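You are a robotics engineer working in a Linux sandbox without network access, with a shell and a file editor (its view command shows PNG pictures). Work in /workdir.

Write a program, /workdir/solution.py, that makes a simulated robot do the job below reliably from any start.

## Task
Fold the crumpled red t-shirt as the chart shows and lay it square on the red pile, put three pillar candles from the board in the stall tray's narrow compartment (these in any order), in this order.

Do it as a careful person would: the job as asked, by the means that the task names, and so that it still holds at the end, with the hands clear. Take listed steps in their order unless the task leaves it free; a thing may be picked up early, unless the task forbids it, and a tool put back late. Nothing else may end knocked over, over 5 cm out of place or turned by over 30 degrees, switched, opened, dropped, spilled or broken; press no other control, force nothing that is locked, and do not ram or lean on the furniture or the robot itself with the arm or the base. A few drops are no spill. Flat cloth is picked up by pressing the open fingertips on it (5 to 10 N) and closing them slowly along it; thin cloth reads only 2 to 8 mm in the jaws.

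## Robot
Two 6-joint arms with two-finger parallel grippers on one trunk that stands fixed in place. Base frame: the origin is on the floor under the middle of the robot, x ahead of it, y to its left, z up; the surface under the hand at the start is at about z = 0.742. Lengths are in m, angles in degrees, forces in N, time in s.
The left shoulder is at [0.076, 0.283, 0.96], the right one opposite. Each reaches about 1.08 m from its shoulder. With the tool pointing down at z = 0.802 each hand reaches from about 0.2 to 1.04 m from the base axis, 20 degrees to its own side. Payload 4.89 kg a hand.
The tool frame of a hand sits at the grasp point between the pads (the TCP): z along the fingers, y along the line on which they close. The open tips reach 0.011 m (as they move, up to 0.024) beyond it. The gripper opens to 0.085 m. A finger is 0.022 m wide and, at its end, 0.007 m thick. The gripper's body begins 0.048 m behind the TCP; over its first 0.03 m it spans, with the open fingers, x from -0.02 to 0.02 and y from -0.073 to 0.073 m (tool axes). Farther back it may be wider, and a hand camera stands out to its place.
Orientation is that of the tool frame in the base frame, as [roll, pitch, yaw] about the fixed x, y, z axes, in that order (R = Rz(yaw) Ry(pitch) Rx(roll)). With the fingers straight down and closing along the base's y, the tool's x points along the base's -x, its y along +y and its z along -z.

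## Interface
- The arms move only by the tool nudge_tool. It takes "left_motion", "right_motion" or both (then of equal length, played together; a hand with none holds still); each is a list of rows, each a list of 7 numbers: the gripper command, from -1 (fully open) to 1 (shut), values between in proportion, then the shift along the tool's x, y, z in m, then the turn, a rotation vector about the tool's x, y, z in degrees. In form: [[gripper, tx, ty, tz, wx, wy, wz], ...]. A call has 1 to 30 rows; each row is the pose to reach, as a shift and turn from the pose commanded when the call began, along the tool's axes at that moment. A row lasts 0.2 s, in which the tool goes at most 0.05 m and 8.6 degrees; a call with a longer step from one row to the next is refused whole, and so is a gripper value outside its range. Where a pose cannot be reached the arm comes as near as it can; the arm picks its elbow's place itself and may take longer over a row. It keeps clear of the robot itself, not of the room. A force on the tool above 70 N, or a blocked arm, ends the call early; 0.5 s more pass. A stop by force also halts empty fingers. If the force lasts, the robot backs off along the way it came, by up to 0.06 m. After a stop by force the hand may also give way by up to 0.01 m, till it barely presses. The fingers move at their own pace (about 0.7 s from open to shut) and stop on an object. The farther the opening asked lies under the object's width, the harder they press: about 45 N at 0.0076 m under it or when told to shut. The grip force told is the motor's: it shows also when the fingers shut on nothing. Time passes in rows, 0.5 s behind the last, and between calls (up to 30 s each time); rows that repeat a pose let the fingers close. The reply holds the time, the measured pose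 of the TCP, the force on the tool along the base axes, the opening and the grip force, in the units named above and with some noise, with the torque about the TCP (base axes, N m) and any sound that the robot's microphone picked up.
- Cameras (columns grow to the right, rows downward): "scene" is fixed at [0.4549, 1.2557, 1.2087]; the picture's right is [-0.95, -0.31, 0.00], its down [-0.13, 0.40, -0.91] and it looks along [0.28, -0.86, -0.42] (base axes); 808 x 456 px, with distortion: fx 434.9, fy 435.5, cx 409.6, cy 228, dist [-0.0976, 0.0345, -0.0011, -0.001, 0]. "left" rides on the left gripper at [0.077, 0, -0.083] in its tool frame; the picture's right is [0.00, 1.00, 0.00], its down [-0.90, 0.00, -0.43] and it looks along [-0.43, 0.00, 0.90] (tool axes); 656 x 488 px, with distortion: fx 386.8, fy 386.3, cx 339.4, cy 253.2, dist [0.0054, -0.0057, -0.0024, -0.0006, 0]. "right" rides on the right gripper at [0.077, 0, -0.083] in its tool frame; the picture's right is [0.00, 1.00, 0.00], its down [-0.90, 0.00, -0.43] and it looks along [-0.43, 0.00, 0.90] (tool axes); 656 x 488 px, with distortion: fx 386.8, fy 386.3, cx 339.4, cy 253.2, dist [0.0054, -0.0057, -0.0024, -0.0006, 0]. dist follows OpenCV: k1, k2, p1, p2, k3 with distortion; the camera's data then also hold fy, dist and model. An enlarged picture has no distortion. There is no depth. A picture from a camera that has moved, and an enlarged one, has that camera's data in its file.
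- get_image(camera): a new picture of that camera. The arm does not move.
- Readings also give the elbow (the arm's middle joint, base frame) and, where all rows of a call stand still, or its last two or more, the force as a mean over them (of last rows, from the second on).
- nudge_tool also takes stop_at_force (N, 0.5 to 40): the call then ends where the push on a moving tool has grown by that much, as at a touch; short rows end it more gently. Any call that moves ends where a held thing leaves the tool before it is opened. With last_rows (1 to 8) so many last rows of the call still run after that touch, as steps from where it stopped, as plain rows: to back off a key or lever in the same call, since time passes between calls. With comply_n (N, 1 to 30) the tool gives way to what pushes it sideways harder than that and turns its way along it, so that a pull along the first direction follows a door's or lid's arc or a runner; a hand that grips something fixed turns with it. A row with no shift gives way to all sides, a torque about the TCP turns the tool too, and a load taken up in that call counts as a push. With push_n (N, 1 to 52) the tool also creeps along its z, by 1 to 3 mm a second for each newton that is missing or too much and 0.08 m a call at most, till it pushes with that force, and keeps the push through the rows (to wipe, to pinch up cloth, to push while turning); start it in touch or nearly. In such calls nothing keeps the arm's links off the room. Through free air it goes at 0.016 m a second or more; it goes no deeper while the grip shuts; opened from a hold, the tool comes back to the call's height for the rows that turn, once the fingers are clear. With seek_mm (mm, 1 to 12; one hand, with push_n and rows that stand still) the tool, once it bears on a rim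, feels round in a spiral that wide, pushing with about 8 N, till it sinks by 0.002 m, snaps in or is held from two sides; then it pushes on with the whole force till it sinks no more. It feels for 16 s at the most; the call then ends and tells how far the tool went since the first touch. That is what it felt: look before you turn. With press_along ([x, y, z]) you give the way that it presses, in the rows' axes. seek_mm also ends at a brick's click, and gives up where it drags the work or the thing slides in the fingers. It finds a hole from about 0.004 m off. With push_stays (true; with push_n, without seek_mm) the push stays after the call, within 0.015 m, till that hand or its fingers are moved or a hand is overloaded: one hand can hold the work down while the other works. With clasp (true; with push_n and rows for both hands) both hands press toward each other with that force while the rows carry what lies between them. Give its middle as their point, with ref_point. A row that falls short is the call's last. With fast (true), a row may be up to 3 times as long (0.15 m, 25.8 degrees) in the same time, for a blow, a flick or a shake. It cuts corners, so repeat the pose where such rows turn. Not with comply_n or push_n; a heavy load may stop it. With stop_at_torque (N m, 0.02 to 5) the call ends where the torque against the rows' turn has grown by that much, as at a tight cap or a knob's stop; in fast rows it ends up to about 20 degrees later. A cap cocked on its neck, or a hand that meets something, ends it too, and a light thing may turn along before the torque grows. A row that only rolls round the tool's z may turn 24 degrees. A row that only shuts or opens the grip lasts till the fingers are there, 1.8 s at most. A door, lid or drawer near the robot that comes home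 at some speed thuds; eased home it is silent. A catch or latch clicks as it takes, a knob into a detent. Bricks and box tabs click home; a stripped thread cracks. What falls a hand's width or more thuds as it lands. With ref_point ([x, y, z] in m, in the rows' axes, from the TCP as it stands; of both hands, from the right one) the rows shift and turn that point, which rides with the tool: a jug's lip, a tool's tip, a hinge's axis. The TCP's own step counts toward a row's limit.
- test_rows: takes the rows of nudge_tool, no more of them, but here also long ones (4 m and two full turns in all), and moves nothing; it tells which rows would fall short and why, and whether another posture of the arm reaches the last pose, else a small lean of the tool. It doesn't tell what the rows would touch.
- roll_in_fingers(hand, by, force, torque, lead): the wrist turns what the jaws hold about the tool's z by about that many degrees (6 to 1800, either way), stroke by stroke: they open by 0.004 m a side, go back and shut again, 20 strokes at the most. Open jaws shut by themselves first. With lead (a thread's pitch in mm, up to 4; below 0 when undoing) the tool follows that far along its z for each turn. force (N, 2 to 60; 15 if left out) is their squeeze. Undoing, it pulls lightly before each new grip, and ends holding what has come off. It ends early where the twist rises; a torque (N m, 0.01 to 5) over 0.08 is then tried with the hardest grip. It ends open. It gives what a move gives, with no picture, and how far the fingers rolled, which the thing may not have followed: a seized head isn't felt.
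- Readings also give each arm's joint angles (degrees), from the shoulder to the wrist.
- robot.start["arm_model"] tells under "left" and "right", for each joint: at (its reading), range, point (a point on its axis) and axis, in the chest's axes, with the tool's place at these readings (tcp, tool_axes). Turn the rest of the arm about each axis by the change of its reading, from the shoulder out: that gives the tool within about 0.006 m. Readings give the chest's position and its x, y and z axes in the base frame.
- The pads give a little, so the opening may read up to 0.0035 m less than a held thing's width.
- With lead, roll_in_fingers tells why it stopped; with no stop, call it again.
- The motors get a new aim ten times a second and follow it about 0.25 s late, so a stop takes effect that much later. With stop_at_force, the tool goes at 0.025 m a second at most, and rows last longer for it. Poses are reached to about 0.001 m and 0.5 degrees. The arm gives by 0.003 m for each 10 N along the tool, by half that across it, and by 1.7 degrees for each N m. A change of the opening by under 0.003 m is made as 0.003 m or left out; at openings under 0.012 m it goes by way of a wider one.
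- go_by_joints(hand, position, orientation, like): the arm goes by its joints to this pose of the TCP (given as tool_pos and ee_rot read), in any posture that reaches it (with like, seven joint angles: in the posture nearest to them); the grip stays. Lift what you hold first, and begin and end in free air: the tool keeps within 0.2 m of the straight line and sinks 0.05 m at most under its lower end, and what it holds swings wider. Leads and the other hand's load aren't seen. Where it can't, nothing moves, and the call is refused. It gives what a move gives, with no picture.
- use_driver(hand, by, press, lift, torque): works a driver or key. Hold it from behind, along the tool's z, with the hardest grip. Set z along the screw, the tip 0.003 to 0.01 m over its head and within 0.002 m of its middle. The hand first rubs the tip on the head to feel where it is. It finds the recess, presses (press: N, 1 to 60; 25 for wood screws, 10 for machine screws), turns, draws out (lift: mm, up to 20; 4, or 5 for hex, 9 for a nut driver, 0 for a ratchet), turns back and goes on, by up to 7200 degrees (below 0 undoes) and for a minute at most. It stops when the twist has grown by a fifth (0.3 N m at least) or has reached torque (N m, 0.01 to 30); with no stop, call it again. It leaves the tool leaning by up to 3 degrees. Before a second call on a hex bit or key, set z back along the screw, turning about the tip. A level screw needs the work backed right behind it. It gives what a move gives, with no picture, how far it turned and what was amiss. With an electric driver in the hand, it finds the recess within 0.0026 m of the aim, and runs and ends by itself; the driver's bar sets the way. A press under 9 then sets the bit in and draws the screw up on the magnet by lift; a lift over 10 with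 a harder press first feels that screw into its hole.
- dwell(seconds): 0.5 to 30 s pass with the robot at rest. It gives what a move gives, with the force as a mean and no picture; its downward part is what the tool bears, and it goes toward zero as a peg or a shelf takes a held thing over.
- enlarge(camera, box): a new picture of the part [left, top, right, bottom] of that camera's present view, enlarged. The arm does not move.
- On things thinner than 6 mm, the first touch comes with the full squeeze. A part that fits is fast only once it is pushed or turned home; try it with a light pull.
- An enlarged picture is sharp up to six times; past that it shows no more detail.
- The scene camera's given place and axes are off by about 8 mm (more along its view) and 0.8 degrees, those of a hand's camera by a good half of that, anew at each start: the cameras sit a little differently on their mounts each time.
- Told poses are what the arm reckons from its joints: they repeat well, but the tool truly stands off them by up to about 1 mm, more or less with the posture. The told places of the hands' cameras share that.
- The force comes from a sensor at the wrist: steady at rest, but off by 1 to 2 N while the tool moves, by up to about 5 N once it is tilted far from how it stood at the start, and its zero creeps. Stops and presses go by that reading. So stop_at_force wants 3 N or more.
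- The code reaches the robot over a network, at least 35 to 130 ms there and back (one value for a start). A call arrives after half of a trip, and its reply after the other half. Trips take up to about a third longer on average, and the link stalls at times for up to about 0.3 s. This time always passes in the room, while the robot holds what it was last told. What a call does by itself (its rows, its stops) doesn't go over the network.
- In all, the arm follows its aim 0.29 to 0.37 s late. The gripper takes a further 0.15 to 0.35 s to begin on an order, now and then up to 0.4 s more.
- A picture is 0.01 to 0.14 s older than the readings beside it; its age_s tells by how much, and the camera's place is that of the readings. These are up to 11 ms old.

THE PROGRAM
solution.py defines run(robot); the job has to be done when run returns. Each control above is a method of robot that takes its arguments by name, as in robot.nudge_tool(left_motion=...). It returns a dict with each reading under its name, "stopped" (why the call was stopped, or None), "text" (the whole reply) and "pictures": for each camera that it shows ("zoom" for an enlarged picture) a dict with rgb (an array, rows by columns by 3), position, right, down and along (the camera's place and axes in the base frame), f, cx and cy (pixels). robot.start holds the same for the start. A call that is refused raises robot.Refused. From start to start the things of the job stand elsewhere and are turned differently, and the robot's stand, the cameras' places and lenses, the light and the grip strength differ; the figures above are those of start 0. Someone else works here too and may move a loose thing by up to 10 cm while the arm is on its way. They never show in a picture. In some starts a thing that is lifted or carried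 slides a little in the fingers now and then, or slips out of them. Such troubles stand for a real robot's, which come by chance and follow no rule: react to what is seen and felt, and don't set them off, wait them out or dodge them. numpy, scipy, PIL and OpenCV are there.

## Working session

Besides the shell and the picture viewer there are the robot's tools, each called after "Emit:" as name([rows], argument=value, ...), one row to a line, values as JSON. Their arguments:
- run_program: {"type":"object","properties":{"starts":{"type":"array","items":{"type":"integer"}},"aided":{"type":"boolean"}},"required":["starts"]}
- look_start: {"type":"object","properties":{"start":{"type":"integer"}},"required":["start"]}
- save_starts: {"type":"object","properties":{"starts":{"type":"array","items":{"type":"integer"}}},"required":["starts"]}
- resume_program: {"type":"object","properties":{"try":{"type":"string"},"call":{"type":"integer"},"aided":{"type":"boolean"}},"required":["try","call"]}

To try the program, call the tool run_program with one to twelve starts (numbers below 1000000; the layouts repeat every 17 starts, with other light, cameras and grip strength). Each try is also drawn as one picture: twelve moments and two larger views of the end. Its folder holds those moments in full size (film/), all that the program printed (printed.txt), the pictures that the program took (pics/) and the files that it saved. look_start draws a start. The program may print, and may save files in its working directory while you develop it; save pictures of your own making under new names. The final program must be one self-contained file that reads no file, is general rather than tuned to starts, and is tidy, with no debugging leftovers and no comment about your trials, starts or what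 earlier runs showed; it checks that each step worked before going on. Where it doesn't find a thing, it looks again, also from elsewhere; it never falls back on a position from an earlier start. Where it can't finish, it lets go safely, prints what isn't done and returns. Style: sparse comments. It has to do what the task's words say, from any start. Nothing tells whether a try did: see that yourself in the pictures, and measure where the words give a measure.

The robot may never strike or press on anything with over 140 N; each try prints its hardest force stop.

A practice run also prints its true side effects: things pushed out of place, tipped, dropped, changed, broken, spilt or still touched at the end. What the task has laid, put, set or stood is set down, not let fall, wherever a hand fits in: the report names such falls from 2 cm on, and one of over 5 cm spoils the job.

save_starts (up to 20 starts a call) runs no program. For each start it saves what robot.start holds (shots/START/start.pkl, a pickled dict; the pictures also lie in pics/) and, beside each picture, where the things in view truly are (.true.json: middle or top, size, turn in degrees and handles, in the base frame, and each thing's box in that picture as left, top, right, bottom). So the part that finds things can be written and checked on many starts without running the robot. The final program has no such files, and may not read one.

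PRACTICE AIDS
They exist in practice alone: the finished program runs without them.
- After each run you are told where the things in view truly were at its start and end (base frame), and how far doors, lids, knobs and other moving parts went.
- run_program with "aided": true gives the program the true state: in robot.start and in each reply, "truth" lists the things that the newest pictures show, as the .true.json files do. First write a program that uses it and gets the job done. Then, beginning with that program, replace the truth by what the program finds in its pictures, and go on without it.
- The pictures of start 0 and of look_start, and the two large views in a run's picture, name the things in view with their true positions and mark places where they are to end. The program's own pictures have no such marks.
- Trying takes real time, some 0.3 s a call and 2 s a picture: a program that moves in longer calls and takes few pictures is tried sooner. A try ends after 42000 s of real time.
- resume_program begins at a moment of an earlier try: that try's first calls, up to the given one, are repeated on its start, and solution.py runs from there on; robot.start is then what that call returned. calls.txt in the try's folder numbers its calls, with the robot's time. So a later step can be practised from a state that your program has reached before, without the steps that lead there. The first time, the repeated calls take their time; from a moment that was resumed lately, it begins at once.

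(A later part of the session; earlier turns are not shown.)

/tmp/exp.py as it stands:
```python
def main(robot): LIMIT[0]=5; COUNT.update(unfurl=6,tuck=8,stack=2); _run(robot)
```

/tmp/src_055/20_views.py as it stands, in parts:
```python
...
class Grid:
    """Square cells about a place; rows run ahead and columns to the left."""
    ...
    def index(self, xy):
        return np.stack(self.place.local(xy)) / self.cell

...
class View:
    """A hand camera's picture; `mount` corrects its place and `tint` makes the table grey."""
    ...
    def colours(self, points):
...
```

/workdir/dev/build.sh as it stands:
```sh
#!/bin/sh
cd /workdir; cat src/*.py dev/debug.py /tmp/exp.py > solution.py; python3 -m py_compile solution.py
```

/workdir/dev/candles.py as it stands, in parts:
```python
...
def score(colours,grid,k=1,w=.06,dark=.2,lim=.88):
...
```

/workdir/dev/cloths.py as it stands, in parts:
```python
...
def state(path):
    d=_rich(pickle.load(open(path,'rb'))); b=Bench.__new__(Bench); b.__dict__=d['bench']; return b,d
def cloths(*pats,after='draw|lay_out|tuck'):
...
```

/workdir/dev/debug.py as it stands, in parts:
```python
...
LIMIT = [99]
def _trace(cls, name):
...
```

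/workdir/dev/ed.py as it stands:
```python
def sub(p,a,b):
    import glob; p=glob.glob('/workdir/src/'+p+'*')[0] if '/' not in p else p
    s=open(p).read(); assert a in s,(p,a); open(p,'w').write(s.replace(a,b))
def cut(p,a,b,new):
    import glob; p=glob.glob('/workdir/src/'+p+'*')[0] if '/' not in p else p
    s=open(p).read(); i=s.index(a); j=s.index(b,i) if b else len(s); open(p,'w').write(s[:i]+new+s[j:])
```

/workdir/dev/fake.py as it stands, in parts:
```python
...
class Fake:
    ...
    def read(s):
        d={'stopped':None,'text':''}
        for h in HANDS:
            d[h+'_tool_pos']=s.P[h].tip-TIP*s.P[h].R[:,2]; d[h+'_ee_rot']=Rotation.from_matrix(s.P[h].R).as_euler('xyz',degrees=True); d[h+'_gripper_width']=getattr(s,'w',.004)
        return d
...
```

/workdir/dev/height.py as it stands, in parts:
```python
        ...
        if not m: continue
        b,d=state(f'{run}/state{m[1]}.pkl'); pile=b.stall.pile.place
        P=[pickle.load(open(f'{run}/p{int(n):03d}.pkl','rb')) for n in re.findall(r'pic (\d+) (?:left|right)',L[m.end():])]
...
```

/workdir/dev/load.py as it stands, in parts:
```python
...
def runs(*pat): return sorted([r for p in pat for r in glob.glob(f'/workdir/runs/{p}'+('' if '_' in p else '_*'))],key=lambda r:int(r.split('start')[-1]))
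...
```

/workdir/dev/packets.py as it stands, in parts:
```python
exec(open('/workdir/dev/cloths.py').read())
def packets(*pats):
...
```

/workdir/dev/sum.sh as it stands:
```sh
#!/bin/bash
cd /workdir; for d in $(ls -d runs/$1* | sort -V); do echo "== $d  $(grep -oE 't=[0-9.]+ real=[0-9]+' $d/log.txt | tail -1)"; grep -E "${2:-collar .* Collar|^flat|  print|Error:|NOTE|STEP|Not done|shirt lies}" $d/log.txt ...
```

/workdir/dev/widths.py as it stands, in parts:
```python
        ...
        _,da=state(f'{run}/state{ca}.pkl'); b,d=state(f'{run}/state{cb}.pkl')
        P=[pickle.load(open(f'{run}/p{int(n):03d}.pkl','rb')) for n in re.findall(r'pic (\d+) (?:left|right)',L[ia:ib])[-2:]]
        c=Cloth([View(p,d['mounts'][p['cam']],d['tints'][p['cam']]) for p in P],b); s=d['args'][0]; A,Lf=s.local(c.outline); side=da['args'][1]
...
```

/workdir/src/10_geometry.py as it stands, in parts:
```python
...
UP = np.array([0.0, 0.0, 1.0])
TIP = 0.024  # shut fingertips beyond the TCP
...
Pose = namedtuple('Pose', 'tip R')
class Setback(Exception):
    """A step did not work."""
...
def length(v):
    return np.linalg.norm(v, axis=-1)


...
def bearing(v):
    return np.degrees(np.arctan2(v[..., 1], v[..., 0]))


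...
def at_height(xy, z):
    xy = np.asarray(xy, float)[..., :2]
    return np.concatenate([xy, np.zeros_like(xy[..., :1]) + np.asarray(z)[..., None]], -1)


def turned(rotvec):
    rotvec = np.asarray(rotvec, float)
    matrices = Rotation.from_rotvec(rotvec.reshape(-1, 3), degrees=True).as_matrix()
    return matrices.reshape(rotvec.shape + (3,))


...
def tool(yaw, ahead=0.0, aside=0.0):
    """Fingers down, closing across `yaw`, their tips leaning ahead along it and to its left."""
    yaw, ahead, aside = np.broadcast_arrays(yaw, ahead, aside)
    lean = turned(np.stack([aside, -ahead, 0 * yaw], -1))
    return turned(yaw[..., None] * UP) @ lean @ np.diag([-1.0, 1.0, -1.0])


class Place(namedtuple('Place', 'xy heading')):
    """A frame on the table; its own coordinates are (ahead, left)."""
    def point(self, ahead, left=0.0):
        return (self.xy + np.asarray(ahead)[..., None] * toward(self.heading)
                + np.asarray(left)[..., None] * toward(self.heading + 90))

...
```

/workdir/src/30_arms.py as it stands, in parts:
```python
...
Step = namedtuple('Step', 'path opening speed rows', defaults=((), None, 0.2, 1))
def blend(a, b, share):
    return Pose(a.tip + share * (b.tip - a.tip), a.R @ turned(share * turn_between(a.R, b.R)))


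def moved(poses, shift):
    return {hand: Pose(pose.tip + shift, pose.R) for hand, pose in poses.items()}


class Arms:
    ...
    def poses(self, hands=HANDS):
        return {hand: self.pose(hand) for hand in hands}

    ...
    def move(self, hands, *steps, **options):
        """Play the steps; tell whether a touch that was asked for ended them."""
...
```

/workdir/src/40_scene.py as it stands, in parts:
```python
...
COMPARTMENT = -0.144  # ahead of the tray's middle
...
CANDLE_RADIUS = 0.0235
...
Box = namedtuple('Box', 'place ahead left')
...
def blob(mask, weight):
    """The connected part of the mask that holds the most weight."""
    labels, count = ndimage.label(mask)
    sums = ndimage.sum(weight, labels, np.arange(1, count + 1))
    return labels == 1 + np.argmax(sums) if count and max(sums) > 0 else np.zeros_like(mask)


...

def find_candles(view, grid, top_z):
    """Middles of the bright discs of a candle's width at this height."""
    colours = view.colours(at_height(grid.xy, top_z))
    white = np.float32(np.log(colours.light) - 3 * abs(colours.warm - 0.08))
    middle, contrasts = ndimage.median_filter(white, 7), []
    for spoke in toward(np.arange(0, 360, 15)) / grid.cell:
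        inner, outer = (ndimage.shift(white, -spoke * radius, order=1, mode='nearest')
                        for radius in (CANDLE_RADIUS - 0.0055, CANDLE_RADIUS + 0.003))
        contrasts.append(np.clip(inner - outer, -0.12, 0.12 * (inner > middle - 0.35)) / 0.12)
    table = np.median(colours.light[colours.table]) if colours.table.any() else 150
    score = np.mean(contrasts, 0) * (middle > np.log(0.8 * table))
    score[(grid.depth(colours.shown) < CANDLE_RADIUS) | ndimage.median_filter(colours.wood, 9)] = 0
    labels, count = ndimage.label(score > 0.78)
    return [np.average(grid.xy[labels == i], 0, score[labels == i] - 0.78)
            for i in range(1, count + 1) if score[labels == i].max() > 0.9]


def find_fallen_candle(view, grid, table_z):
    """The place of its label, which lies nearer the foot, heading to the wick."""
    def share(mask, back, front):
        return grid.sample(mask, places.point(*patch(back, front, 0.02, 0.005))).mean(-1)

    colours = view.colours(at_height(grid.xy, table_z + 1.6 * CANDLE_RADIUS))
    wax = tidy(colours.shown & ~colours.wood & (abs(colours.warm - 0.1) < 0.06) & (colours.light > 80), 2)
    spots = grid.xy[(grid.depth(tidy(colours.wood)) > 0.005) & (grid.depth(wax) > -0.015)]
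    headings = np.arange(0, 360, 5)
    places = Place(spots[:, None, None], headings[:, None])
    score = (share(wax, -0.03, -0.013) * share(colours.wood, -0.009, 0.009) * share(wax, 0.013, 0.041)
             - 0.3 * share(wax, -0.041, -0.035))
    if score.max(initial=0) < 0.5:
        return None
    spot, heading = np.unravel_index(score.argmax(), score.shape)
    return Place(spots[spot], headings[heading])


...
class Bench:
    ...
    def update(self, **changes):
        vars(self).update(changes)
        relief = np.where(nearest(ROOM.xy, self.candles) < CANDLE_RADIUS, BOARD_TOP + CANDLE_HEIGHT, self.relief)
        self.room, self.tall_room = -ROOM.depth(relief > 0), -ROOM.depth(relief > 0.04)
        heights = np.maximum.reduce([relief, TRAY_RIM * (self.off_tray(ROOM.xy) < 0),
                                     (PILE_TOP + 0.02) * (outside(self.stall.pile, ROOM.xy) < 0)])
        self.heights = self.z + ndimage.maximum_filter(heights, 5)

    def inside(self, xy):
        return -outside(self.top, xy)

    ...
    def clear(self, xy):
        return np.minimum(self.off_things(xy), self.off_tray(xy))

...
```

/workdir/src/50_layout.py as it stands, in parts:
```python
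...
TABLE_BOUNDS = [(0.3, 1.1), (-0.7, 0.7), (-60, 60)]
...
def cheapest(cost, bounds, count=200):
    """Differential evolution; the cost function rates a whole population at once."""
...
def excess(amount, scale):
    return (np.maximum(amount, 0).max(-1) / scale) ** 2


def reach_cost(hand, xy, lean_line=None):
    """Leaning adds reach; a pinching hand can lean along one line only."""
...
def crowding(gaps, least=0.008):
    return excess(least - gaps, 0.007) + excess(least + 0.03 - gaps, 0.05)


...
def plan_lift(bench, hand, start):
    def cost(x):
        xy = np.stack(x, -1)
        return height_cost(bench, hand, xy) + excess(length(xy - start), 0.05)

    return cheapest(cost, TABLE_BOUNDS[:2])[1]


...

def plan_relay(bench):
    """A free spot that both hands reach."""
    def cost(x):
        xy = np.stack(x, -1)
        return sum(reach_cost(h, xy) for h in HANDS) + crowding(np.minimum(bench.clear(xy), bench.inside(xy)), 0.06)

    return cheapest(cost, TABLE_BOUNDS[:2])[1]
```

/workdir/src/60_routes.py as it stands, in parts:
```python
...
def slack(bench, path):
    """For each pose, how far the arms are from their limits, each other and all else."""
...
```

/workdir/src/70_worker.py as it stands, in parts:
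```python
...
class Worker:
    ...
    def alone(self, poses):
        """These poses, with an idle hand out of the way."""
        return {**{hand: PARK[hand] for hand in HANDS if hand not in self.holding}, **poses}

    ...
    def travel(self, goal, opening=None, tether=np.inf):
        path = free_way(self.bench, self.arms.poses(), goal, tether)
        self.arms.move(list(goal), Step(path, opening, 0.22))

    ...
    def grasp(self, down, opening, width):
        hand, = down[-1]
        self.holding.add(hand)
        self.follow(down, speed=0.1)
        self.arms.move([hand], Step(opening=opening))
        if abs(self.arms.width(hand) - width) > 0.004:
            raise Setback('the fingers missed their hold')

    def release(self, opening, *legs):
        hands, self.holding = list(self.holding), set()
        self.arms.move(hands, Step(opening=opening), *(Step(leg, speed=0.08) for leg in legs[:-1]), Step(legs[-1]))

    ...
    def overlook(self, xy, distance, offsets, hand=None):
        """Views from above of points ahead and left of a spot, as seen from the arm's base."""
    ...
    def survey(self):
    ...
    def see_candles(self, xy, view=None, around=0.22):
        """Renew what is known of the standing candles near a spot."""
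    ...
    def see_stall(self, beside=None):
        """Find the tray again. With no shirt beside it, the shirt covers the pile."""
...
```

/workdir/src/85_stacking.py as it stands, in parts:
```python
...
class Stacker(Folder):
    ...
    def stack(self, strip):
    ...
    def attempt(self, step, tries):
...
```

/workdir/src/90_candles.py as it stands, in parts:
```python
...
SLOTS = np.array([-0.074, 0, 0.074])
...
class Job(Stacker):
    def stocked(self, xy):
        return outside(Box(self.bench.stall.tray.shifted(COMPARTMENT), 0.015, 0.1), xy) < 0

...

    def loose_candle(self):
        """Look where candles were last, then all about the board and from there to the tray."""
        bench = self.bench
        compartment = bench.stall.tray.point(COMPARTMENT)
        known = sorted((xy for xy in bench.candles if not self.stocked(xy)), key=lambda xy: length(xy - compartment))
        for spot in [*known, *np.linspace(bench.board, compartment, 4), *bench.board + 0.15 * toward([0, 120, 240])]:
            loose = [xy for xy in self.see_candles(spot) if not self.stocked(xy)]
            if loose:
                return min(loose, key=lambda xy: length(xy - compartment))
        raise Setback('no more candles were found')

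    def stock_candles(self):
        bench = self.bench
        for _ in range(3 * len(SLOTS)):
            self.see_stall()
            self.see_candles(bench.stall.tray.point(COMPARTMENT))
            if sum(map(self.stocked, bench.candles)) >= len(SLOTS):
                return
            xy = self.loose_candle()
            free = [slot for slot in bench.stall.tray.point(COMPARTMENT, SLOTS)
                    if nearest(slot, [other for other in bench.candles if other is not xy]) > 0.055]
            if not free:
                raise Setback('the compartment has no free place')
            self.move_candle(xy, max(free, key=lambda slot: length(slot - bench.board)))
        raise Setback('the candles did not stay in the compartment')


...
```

```bash
cd /workdir; python3 - <<'E'
import sys; sys.path.insert(0,'dev')
from ed import *
sub('40',"if score.max(initial=0) < 0.5:","if score.max(initial=0) < 0.55:")
cut('50',"def plan_relay(bench):","    return cheapest(cost, TABLE_BOUNDS[:2])[1]",'''def plan_relay(bench, near):
    """A free spot that both hands reach."""
    def cost(x):
        xy = np.stack(x, -1)
        return (sum(reach_cost(h, xy) for h in HANDS) + excess(length(xy - near), 0.3)
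                + crowding(np.minimum(bench.clear(xy), bench.inside(xy)), 0.08))

''')
sub('80',"plan_relay(bench)","plan_relay(bench, bench.top.place.xy)")
sub('90',"plan_relay(bench)","plan_relay(bench, xy)")
cut('90',"    def loose_candle(self):","            free = [slot",'''    def stand_up(self, fallen):
        """Take a fallen candle with the fingers leaning to its foot, and lean them back by a quarter turn."""
        def way(hand, flip, lean, turn):
            yaw = fallen.heading + flip
            return [self.alone({hand: Pose(at_height(xy, bench.z + 0.07) + TIP * R[:, 2], R)}) for xy, R in (
                (fallen.point(0.006), tool(yaw, lean)), (spot, tool(yaw + turn, lean - 90 * np.sign(lean))))]

        def raised(by):
            return [moved(self.arms.poses([hand]), by * UP)]

        bench, spot = self.bench, plan_relay(self.bench, fallen.xy)
        hand, (pick, put) = max(((h, way(h, *grip, turn)) for turn in (0, 45, -45, 90, -90, 135, -135) for h in HANDS
                                 for grip in ((0, -50), (0, -40), (180, 35))),
                                key=lambda option: min(*slack(bench, option[1]), 0.025))
        self.travel(pick, 0.075)
        self.arms.move([hand], Step(raised(-0.065), speed=0.02), stop_at_force=4)
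        self.grasp(raised(0.007), 2 * CANDLE_RADIUS - 0.005, 2 * CANDLE_RADIUS)
        self.follow([{hand: pick[hand]}])
        self.travel(put)
        self.arms.move([hand], Step(raised(-0.05), speed=0.015), stop_at_force=4)
        self.release(0.075, raised(0.1))
        bench.update(candles=bench.candles + [spot])
        return spot

    def check_candles(self, spot):
        """Look for candles near a spot, and stand up one that has fallen."""
        view, = self.overlook(spot, 0.5, [(0, 0)])
        seen, fallen = self.see_candles(spot, view), find_fallen_candle(view, spot, self.bench.z)
        if fallen and self.bench.inside(fallen.xy) > -0.02:
            fallen = find_fallen_candle(*self.overlook(fallen.xy, 0.4, [(0, 0)]), fallen.xy, self.bench.z, 0.06)
            if fallen:
                return self.see_candles(self.stand_up(fallen))
        return seen

    def loose_candle(self):
        """Look where candles were last, then all about the board and from there to the tray."""
        bench = self.bench
        compartment = bench.stall.tray.point(COMPARTMENT)
        known = sorted((xy for xy in bench.candles if not self.stocked(xy)), key=lambda xy: length(xy - compartment))
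        lane = Place(bench.board, bearing(compartment - bench.board))
        spots = [lane.point(ahead, left) for left in (0, -0.2, 0.2)
                 for ahead in np.arange(-0.05, length(compartment - bench.board), 0.22)]
        for spot in known + [xy for xy in spots if bench.inside(xy) > -0.03]:
            loose = [xy for xy in self.check_candles(spot) if not self.stocked(xy)]
            if loose:
                return min(loose, key=lambda xy: length(xy - compartment))
        raise Setback('no more candles were found')

    def stock_candles(self):
        bench = self.bench
        for _ in range(3 * len(SLOTS)):
            self.see_stall()
            self.check_candles(bench.stall.tray.point(COMPARTMENT))
            if sum(map(self.stocked, bench.candles)) >= len(SLOTS):
                return
            xy = self.loose_candle()
''')
sub('40',"def find_fallen_candle(view, grid, table_z):","def find_fallen_candle(view, xy, table_z, around=0.18):")
sub('40',"    colours = view.colours(at_height(grid.xy, table_z + 1.6","    grid = Grid(Place(xy, 0), around, around, 0.002)\n    colours = view.colours(at_height(grid.xy, table_z + 1.6")
E
cat > /tmp/cand2.py <<'E'
_follow = Job.follow; DROP = [1]
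def follow(s, *legs, **k):
    if DROP and len(legs) == 2 and s.holding:
        DROP.pop(); hand, = s.holding; share = [.35, .55, .7, .15][SPY.k % 4]
        a = blend(legs[0][-1][hand], legs[1][-1][hand], share)
        _follow(s, legs[0], [{hand: a}]); tcp = a.tip - TIP * a.R[:, 2] - .035 * UP; R = a.R @ turned([0, 42 * (1 if SPY.k % 3 else -1), 0])
        with contextlib.suppress(Setback): _follow(s, [{hand: Pose(tcp + TIP * R[:, 2], R)}])
        s.arms.move([hand], Step(opening=.085), Step(rows=4)); raise Setback('test drop')
    _follow(s, *legs, **k)
Job.follow = follow
_trace(Job, 'stand_up')
def main(robot):
    LIMIT[0] = 3; job = Job(robot); job.survey(); job.see_stall = lambda: Job.see_stall(job, Box(Place(job.bench.shirt, 0), .01, .01)); job.attempt(job.stock_candles, 4)
    print('END', [(t['centre'], t['tilt']) for t in SPY.get_image(camera='scene')['truth'] if t['name'] == 'pillar candle'])
E
cp /tmp/cand2.py /tmp/exp.py; dev/build.sh
```

```text
(no output)
```

Emit:
run_program(starts=[203,200,201,202,136,141], aided=true)

```text
start 203: the program ran to its end; ended at 245 s after 100 calls; force stops 0; side effects: none; picture: runs/072_start203/film.png
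truly, at the start (base frame, m): red t-shirt middle [0.899, -0.335, 0.769], its own corners (two of the hem, then the upper outer ends) [[0.882, -0.414, 0.748], [0.788, -0.269, 0.748], [0.918, -0.268, 0.747], [0.915, -0.354, 0.747]], the middle of its top edge [0.919, -0.265, 0.748], 19% lying open; pillar candle middle [0.599, -0.455, 0.789], turned 7.0 degrees; stall tray's narrow compartment top [0.336, 0.35, 0.748], turned -70.0 degrees; pillar candle middle [0.59, -0.384, 0.789], turned 7.0 degrees; pillar candle middle [0.581, -0.312, 0.789], turned 7.0 degrees; board middle [0.592, -0.394, 0.747], turned 7.0 degrees; folding chart middle [0.954, 0.121, 0.875], turned -90.0 degrees
truly, at the end (base frame, m): red t-shirt middle [0.899, -0.335, 0.769], its own corners (two of the hem, then the upper outer ends) [[0.882, -0.414, 0.748], [0.788, -0.269, 0.748], [0.918, -0.268, 0.747], [0.915, -0.354, 0.747]], the middle of its top edge [0.919, -0.265, 0.748], 19% lying open; pillar candle middle [0.36, 0.285, 0.786], turned 116.0 degrees; stall tray's narrow compartment top [0.336, 0.35, 0.748], turned -70.0 degrees; pillar candle middle [0.31, 0.42, 0.786], turned 8.0 degrees; pillar candle middle [0.335, 0.348, 0.786], turned 121.0 degrees; folded red t-shirt middle [0.501, 0.41, 0.779], turned -69.0 degrees; stall tray middle [0.471, 0.4, 0.753], turned -70.0 degrees; folded red t-shirt middle [0.508, 0.42, 0.758], turned -70.0 degrees

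start 200: the program ran to its end; ended at 218 s after 103 calls; force stops 0; side effects: none; picture: runs/072_start200/film.png
truly, at the start (base frame, m): red t-shirt middle [0.799, -0.321, 0.763], its own corners (two of the hem, then the upper outer ends) [[0.777, -0.399, 0.742], [0.693, -0.248, 0.742], [0.822, -0.256, 0.741], [0.813, -0.341, 0.741]], the middle of its top edge [0.823, -0.253, 0.742], 19% lying open; pillar candle middle [0.506, -0.338, 0.783], turned 178.0 degrees; stall tray's narrow compartment top [0.41, 0.364, 0.742], turned -70.0 degrees; pillar candle middle [0.509, -0.266, 0.783], turned 178.0 degrees; pillar candle middle [0.512, -0.194, 0.783], turned 178.0 degrees; board middle [0.51, -0.256, 0.741], turned 178.0 degrees; plastic tray middle [0.78, -0.335, 0.754], turned -88.0 degrees
truly, at the end (base frame, m): red t-shirt middle [0.799, -0.321, 0.763], its own corners (two of the hem, then the upper outer ends) [[0.777, -0.399, 0.742], [0.693, -0.248, 0.742], [0.822, -0.256, 0.741], [0.813, -0.341, 0.741]], the middle of its top edge [0.823, -0.253, 0.742], 19% lying open; pillar candle middle [0.462, 0.048, 0.774], turned 174.0 degrees; pillar candle middle [0.384, 0.434, 0.78], turned 177.0 degrees; pillar candle middle [0.412, 0.363, 0.78], turned -70.0 degrees; board middle [0.51, -0.256, 0.741], turned 178.0 degrees; stall tray middle [0.545, 0.414, 0.747], turned -70.0 degrees; folded red t-shirt middle [0.575, 0.424, 0.773], turned -69.0 degrees; folded red t-shirt middle [0.582, 0.432, 0.753], turned -70.0 degrees

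start 201: the program ran to its end; ended at 212 s after 102 calls; force stops 0; side effects: none; picture: runs/072_start201/film.png
truly, at the start (base frame, m): red t-shirt middle [0.975, -0.414, 0.774], its own corners (two of the hem, then the upper outer ends) [[0.953, -0.492, 0.753], [0.868, -0.342, 0.753], [0.997, -0.348, 0.752], [0.989, -0.434, 0.752]], the middle of its top edge [0.999, -0.346, 0.753], 19% lying open; pillar candle middle [0.671, -0.314, 0.794], turned 173.0 degrees; stall tray's narrow compartment top [0.644, 0.45, 0.753], turned -110.0 degrees; pillar candle middle [0.663, -0.385, 0.794], turned 173.0 degrees; pillar candle middle [0.68, -0.242, 0.794], turned 173.0 degrees; board middle [0.672, -0.304, 0.752], turned 173.0 degrees
truly, at the end (base frame, m): red t-shirt middle [0.975, -0.414, 0.774], its own corners (two of the hem, then the upper outer ends) [[0.953, -0.492, 0.753], [0.868, -0.342, 0.753], [0.997, -0.348, 0.752], [0.989, -0.434, 0.752]], the middle of its top edge [0.999, -0.346, 0.753], 19% lying open; pillar candle middle [0.619, 0.382, 0.791], turned -124.0 degrees; pillar candle middle [0.668, 0.518, 0.791], turned 173.0 degrees; pillar candle middle [0.644, 0.449, 0.791], turned -97.0 degrees; folded red t-shirt middle [0.808, 0.39, 0.784], turned -109.0 degrees; stall tray middle [0.779, 0.401, 0.758], turned -110.0 degrees; folded red t-shirt middle [0.814, 0.384, 0.764], turned -111.0 degrees

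start 202: the program ran to its end; ended at 318 s after 166 calls; force stops 0; side effects: none; picture: runs/072_start202/film.png
truly, at the start (base frame, m): red t-shirt middle [1.001, -0.58, 0.764], its own corners (two of the hem, then the upper outer ends) [[0.966, -0.653, 0.742], [0.908, -0.491, 0.742], [1.034, -0.519, 0.742], [1.011, -0.602, 0.742]], the middle of its top edge [1.036, -0.517, 0.743], 19% lying open; pillar candle middle [0.705, -0.519, 0.783], turned -168.0 degrees; stall tray's narrow compartment top [0.712, 0.231, 0.743], turned -110.0 degrees; pillar candle middle [0.691, -0.448, 0.783], turned -168.0 degrees; pillar candle middle [0.676, -0.378, 0.783], turned -168.0 degrees; board middle [0.689, -0.438, 0.741], turned -168.0 degrees
truly, at the end (base frame, m): red t-shirt middle [0.801, -0.151, 0.766], its own corners (two of the hem, then the upper outer ends) [[0.877, -0.185, 0.745], [0.721, -0.272, 0.743], [0.738, -0.122, 0.743], [0.822, -0.144, 0.744]], the middle of its top edge [0.737, -0.12, 0.743], 20% lying open; pillar candle middle [0.693, -0.168, 0.761], turned -1.0 degrees; stall tray's narrow compartment top [0.71, 0.234, 0.743], turned -108.0 degrees; pillar candle middle [0.733, 0.304, 0.78], turned -54.0 degrees; pillar candle middle [0.711, 0.232, 0.78], turned -167.0 degrees; board middle [0.689, -0.438, 0.741], turned -168.0 degrees

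start 136: the program ran to its end; ended at 208 s after 112 calls; force stops 0; side effects: none; picture: runs/072_start136/film.png
truly, at the start (base frame, m): red t-shirt middle [0.846, -0.015, 0.769], its own corners (two of the hem, then the upper outer ends) [[0.81, -0.088, 0.748], [0.754, 0.076, 0.748], [0.88, 0.046, 0.748], [0.856, -0.037, 0.748]], the middle of its top edge [0.882, 0.048, 0.748], 19% lying open; pillar candle middle [0.541, 0.056, 0.789], turned -43.0 degrees; stall tray's narrow compartment top [0.689, 0.737, 0.749], turned -102.0 degrees; pillar candle middle [0.59, 0.109, 0.789], turned -43.0 degrees; pillar candle middle [0.639, 0.161, 0.789], turned -43.0 degrees; board middle [0.583, 0.101, 0.747], turned -43.0 degrees; plastic tray middle [0.825, -0.025, 0.761], turned -98.0 degrees; folded red t-shirt middle [0.861, 0.702, 0.78], turned -101.0 degrees
truly, at the end (base frame, m): red t-shirt middle [0.846, -0.015, 0.769], its own corners (two of the hem, then the upper outer ends) [[0.81, -0.088, 0.748], [0.754, 0.076, 0.748], [0.88, 0.046, 0.748], [0.856, -0.037, 0.748]], the middle of its top edge [0.882, 0.048, 0.748], 19% lying open; pillar candle middle [0.676, 0.668, 0.786], turned 79.0 degrees; stall tray's narrow compartment top [0.69, 0.737, 0.749], turned -102.0 degrees; pillar candle middle [0.706, 0.81, 0.786], turned 97.0 degrees; pillar candle middle [0.689, 0.737, 0.786], turned 24.0 degrees; folded red t-shirt middle [0.861, 0.702, 0.78], turned -101.0 degrees; stall tray middle [0.831, 0.708, 0.754], turned -102.0 degrees; folded red t-shirt middle [0.871, 0.703, 0.759], turned -102.0 degrees

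start 141: the program ran to its end; ended at 239 s after 113 calls; force stops 0; side effects: none; picture: runs/072_start141/film.png
truly, at the start (base frame, m): red t-shirt middle [0.721, -0.372, 0.767], its own corners (two of the hem, then the upper outer ends) [[0.654, -0.418, 0.746], [0.685, -0.248, 0.746], [0.78, -0.336, 0.746], [0.719, -0.396, 0.745]], the middle of its top edge [0.783, -0.335, 0.746], 19% lying open; pillar candle middle [0.501, -0.076, 0.787], turned 95.0 degrees; stall tray's narrow compartment top [0.994, 0.524, 0.746], turned -141.0 degrees; pillar candle middle [0.573, -0.07, 0.787], turned 95.0 degrees; pillar candle middle [0.429, -0.083, 0.787], turned 95.0 degrees; plastic tray middle [0.697, -0.371, 0.759], turned -127.0 degrees; board middle [0.511, -0.076, 0.745], turned 95.0 degrees
truly, at the end (base frame, m): red t-shirt middle [0.721, -0.372, 0.767], its own corners (two of the hem, then the upper outer ends) [[0.654, -0.418, 0.746], [0.685, -0.248, 0.746], [0.78, -0.336, 0.746], [0.719, -0.396, 0.745]], the middle of its top edge [0.783, -0.335, 0.746], 19% lying open; pillar candle middle [0.938, 0.48, 0.784], turned -155.0 degrees; pillar candle middle [1.054, 0.571, 0.784], turned -131.0 degrees; pillar candle middle [0.994, 0.523, 0.784], turned 95.0 degrees; folded red t-shirt middle [1.104, 0.388, 0.778], turned -140.0 degrees; stall tray middle [1.084, 0.412, 0.752], turned -141.0 degrees
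```

```bash
cd /workdir; W=200 dev/sum.sh 072 'STEP stand|NOTE|^END|Error:' | sed -E 's/array|np.int64|Place//g'; for s in 200 202; do grep -A12 -m2 'STEP stand' runs/072_start$s/log.txt | sed -E 's/real=[0-9]+ //; s/F=\[[^]]*\]//g' | grep -v '^pic' | cut -c1-170 | head -14; done; python3 - <<E
import pickle,cv2,numpy as np,re
ims=[]
for s in (200,202,203,201,136,141):
  L=open('runs/072_start%d/log.txt'%s).read()
  for m in list(re.finditer('STEP stand',L))[:3]:
    n=int(re.findall(r'pic (\d+)',L[:m.start()])[-1])
    for i in (n,n+1)[:1+(s in(200,202))]:
      im=pickle.load(open('runs/072_start%d/p%03d.pkl'%(s,i),'rb'))['rgb'][190:450,200:460,::-1].copy(); cv2.putText(im,'%d:%d'%(s,i),(2,14),0,.5,(0,255,255),1); ims.append(im)
while len(ims)%6: ims.append(im*0)
cv2.imwrite('/tmp/a.png',np.vstack([np.hstack(ims[j:j+6]) for j in range(0,len(ims),6)]))
E
```

```text
== runs/072_start136  t=206.6 real=223
NOTE test drop ['traced', 'stock_candles', 'move_candle', 'follow'] t=55.0
NOTE stopped in row 5 (left hand): the held thing left the tool; the commanded pose is now the measured one ['traced', 'stock_candles', 'move_candle', 'follow', 'follow', 'move'] t=73.8
STEP stand_up call 83 t=149.9 (xy=([0.661, 0.406]), heading=(90))
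END [([0.676, 0.668, 0.786], 0), ([0.706, 0.81, 0.786], 0), ([0.689, 0.737, 0.786], 0)]
== runs/072_start141  t=237.1 real=258
NOTE test drop ['traced', 'stock_candles', 'move_candle', 'follow'] t=69.8
STEP stand_up call 73 t=161.1 (xy=([0.846, 0.267]), heading=(285))
NOTE the fingers missed their hold ['traced', 'stock_candles', 'move_candle', 'grasp'] t=189.8
END [([0.938, 0.48, 0.784], 0), ([1.054, 0.571, 0.784], 0), ([0.994, 0.523, 0.784], 0)]
== runs/072_start200  t=217.6 real=240
NOTE test drop ['traced', 'stock_candles', 'move_candle', 'follow'] t=69.1
STEP stand_up call 71 t=152.9 (xy=([0.463, 0.046]), heading=(95))
NOTE the candle is not where it was ['traced', 'stock_candles', 'move_candle'] t=182.7
NOTE the candle is not where it was ['traced', 'stock_candles', 'move_candle'] t=199.8
NOTE the candle is not where it was ['traced', 'stock_candles', 'move_candle'] t=217.6
RuntimeError: too many setbacks
== runs/072_start201  t=209.8 real=235
NOTE test drop ['traced', 'stock_candles', 'move_candle', 'follow'] t=61.6
STEP stand_up call 73 t=153.3 (xy=([0.677, 0.155]), heading=(270))
END [([0.619, 0.382, 0.791], 0), ([0.668, 0.518, 0.791], 0), ([0.644, 0.449, 0.791], 0)]
== runs/072_start202  t=318.4 real=878
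NOTE test drop ['traced', 'stock_candles', 'move_candle', 'follow'] t=63.6
NOTE no more candles were found ['traced', 'stock_candles', 'loose_candle'] t=168.7
STEP stand_up call 102 t=193.7 (xy=([ 0.998, -0.46 ]), heading=(185))
NOTE no more candles were found ['traced', 'stock_candles', 'loose_candle'] t=230.4
STEP stand_up call 130 t=243.0 (xy=([ 0.739, -0.248]), heading=(95))
STEP stand_up call 144 t=272.4 (xy=([ 0.696, -0.194]), heading=(90))
NOTE no more candles were found ['traced', 'stock_candles', 'loose_candle'] t=318.4
RuntimeError: too many setbacks
== runs/072_start203  t=242.8 real=274
NOTE test drop ['traced', 'stock_candles', 'move_candle', 'follow'] t=72.2
STEP stand_up call 71 t=174.7 (xy=([ 0.55 , -0.185]), heading=(60))
END [([0.36, 0.285, 0.786], 0), ([0.31, 0.42, 0.786], 0), ([0.335, 0.348, 0.786], 0)]
STEP stand_up call 71 t=152.9 Place(xy=array([0.463, 0.046]), heading=np.int64(95))
  [check_candles/stand_up/travel] t=156.8 l: p=[0.4625, 0.0531, 0.8068]  w=0.0753 r: p=[0.3678, -0.4803, 1.1737]  w=0.0753
  [loose_candle/check_candles/stand_up] t=160.6 l: p=[0.4623, 0.0535, 0.7542]  w=0.0757 stopped in row 16 (left hand): the force on the tool changed by as much as was ask
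  [grasp/follow/follow] t=161.6 l: p=[0.4621, 0.0534, 0.7608]  w=0.0753
  [check_candles/stand_up/grasp] t=163.7 l: p=[0.4624, 0.0524, 0.761]  w=0.0464
  [stand_up/follow/follow] t=164.9 l: p=[0.4622, 0.0519, 0.8077]  w=0.0464
  [check_candles/stand_up/travel] t=168.1 l: p=[0.4625, 0.0459, 0.8069]  w=0.0464 r: p=[0.3701, -0.4794, 1.1737]  w=0.0753
  [loose_candle/check_candles/stand_up] t=171.1 l: p=[0.4621, 0.0461, 0.7778]  w=0.0464 stopped in row 12 (left hand): the force on the tool changed by as much as was ask
  [check_candles/stand_up/release] t=173.3 l: p=[0.4625, 0.0461, 0.878]  w=0.0749
  [see_candles/overlook/travel] t=177.8 l: p=[0.37, 0.4791, 1.1747]  w=0.0846 r: p=[0.4981, 0.0865, 1.1382]  w=0.085
  route l: yaw 0 leans [0, 0, 0, 0, 0, 0, 0]
  [stock_candles/move_candle/travel] t=182.7 l: p=[0.4617, 0.0484, 0.9234]  w=0.0846 r: p=[0.3713, -0.4791, 1.1731]  w=0.085
STEP stand_up call 102 t=193.7 Place(xy=array([ 0.998, -0.46 ]), heading=np.int64(185))
  [check_candles/stand_up/travel] t=196.6 l: p=[0.3698, 0.4797, 1.1738]  w=0.0751 r: p=[0.992, -0.4607, 0.8071]  w=0.0751
  [loose_candle/check_candles/stand_up] t=200.1 r: p=[0.9924, -0.4608, 0.7606]  w=0.0756 stopped in row 15 (right hand): the force on the tool changed by as much as was a
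  [grasp/follow/follow] t=200.9 r: p=[0.993, -0.4598, 0.7664]  w=0.0751
  [check_candles/stand_up/grasp] t=206.5 r: p=[0.9926, -0.4603, 0.768]  w=0.0497
  [stand_up/follow/follow] t=207.4 r: p=[0.9921, -0.461, 0.8024]  w=0.0497
  [check_candles/stand_up/travel] t=211.0 l: p=[0.3698, 0.4797, 1.1739]  w=0.0751 r: p=[0.7493, -0.2267, 0.8069]  w=0.0497
  [loose_candle/check_candles/stand_up] t=214.0 r: p=[0.7488, -0.2272, 0.7776]  w=0.0497 stopped in row 12 (right hand): the force on the tool changed by as much as was a
  [check_candles/stand_up/release] t=215.8 r: p=[0.748, -0.2267, 0.8782]  w=0.0751
  [see_candles/overlook/travel] t=218.7 l: p=[0.37, 0.4795, 1.1738]  w=0.0852 r: p=[0.7614, -0.2224, 1.1414]  w=0.0852
  [check_candles/overlook/travel] t=220.1 l: p=[0.3695, 0.4805, 1.174]  w=0.0852 r: p=[0.8452, -0.2934, 1.1377]  w=0.0852
--
STEP stand_up call 130 t=243.0 Place(xy=array([ 0.739, -0.248]), heading=np.int64(95))
  [check_candles/stand_up/travel] t=246.9 l: p=[0.37, 0.4793, 1.1733]  w=0.0751 r: p=[0.741, -0.2417, 0.8049]  w=0.0751
```

View /tmp/a.png

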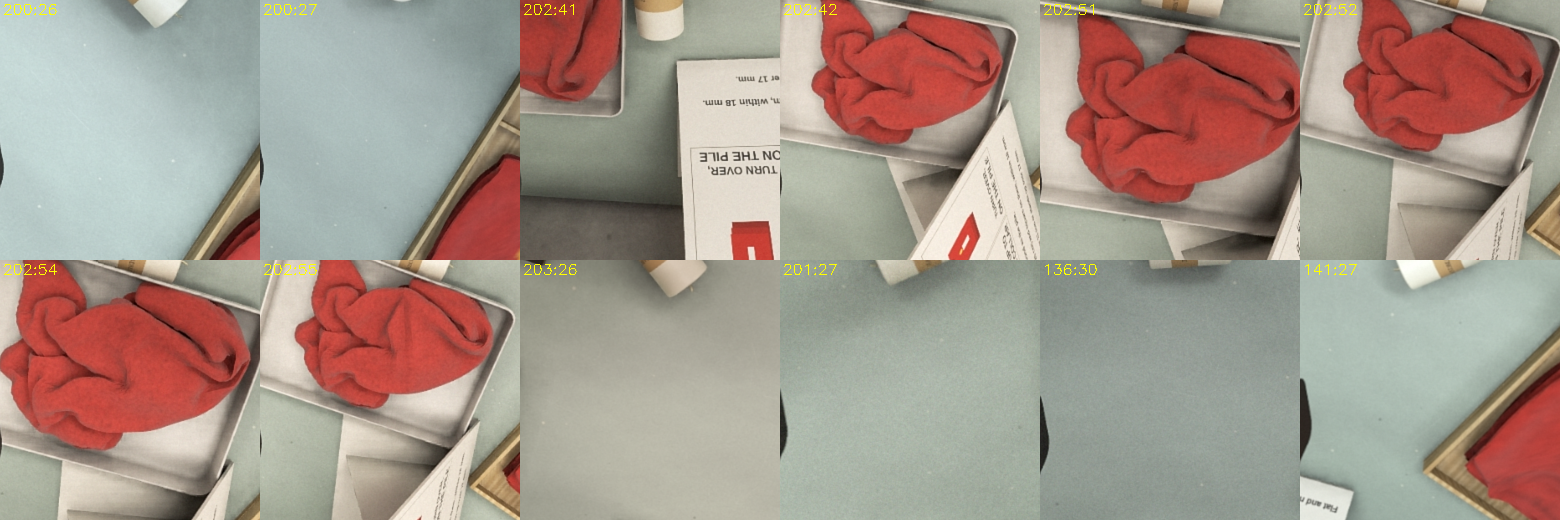

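```bash
cd /workdir; cat > /tmp/c2.py <<'E'
exec(open('/workdir/dev/cloths.py').read())
s=open('/workdir/src/40_scene.py').read(); s=s[s.index('def find_candles'):s.index('def find_fallen')].replace("    labels, count =","    global SC; SC=score,np.mean(contrasts,0),middle,table,colours\n    labels, count ="); exec(s)
ims=[]
for run in runs('072'):
    L=open(run+'/log.txt').read(); m=re.search(r'STEP stand_up call (\d+)',L)
    b,d=state(f'{run}/state{m[1]}.pkl'); o=[]
    for n in re.findall(r'pic (\d+) ',L[m.end():])[:2]:
        p=pickle.load(open(f'{run}/p{int(n):03d}.pkl','rb')); v=View(p,d['mounts'][p['cam']],d['tints'][p['cam']])
        t=min((np.array(t['centre']) for t in p['truth'] if t['name']=='pillar candle'),key=lambda c:length(c[:2]-v.eye[:2])); g=Grid(Place(t[:2],0),.06,.06,.002)
        r=find_candles(v,g,b.z+.081); i=np.unravel_index(SC[1].argmax(),g.shape); o.append((n,[((x-t[:2])*1000).round().tolist() for x in r],round(float(SC[0].max()),2),round(float(SC[1].max()),2),round(float(np.exp(SC[2][i]))),round(float(SC[3])),round(float(SC[4].warm[i[0]+4,i[1]]),2)))
        ims.append(cv2.resize(p['rgb'][:,:,::-1],None,fx=.4,fy=.4))
    print(run[-3:],o)
cv2.imwrite('/tmp/a.png',np.hstack(ims[1::2]))
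E
python3 /tmp/c2.py; grep -B3 'NOTE the fingers missed' runs/072_start141/log.txt | cut -c1-200
```

```text
136 [('31', [[0.0, 0.0]], 1.0, 1.0, 199, 157, 0.08), ('32', [[-2.0, 0.0]], 1.0, 1.0, 215, 171, 0.08)]
141 [('28', [[-0.0, 2.0]], 1.0, 1.0, 231, 177, 0.07), ('29', [[-2.0, 2.0]], 1.0, 1.0, 197, 165, 0.08)]
200 [('27', [[0.0, 0.0]], 1.0, 1.0, 211, 155, 0.07), ('28', [[0.0, 1.0]], 0.92, 0.92, 232, 181, 0.07)]
201 [('28', [[-0.0, -1.0]], 1.0, 1.0, 195, 150, 0.07), ('29', [[-3.0, -1.0]], 1.0, 1.0, 203, 175, 0.06)]
202 [('42', [], 0.71, 0.71, 226, 178, 0.06), ('43', [], 0.72, 0.72, 219, 184, 0.07)]
203 [('27', [[0.0, -2.0]], 1.0, 1.0, 200, 156, 0.07), ('28', [[-5.0, 2.0]], 1.0, 1.0, 194, 177, 0.08)]
pic 29 left main/stock_candles/move_candle {'own_corners': [[0.654, -0.418, 0.746], [0.685, -0.248, 0.746], [0.78, -0.336, 0.746], [0.719, -0.396, 0.745]], 'neck': [0.783, -0.335, 0.746], 'top_z': 0.8
  [grasp/follow/follow] t=188.2 real=207 l: p=[0.7409, 0.1747, 0.7934] F=[0.9, -0.2, 0.1] w=0.0853
  [stock_candles/move_candle/grasp] t=189.8 real=208 l: p=[0.7409, 0.1747, 0.7935] F=[0.95, -0.15, 0.03] w=0.0423
NOTE the fingers missed their hold ['traced', 'stock_candles', 'move_candle', 'grasp'] t=189.8
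```

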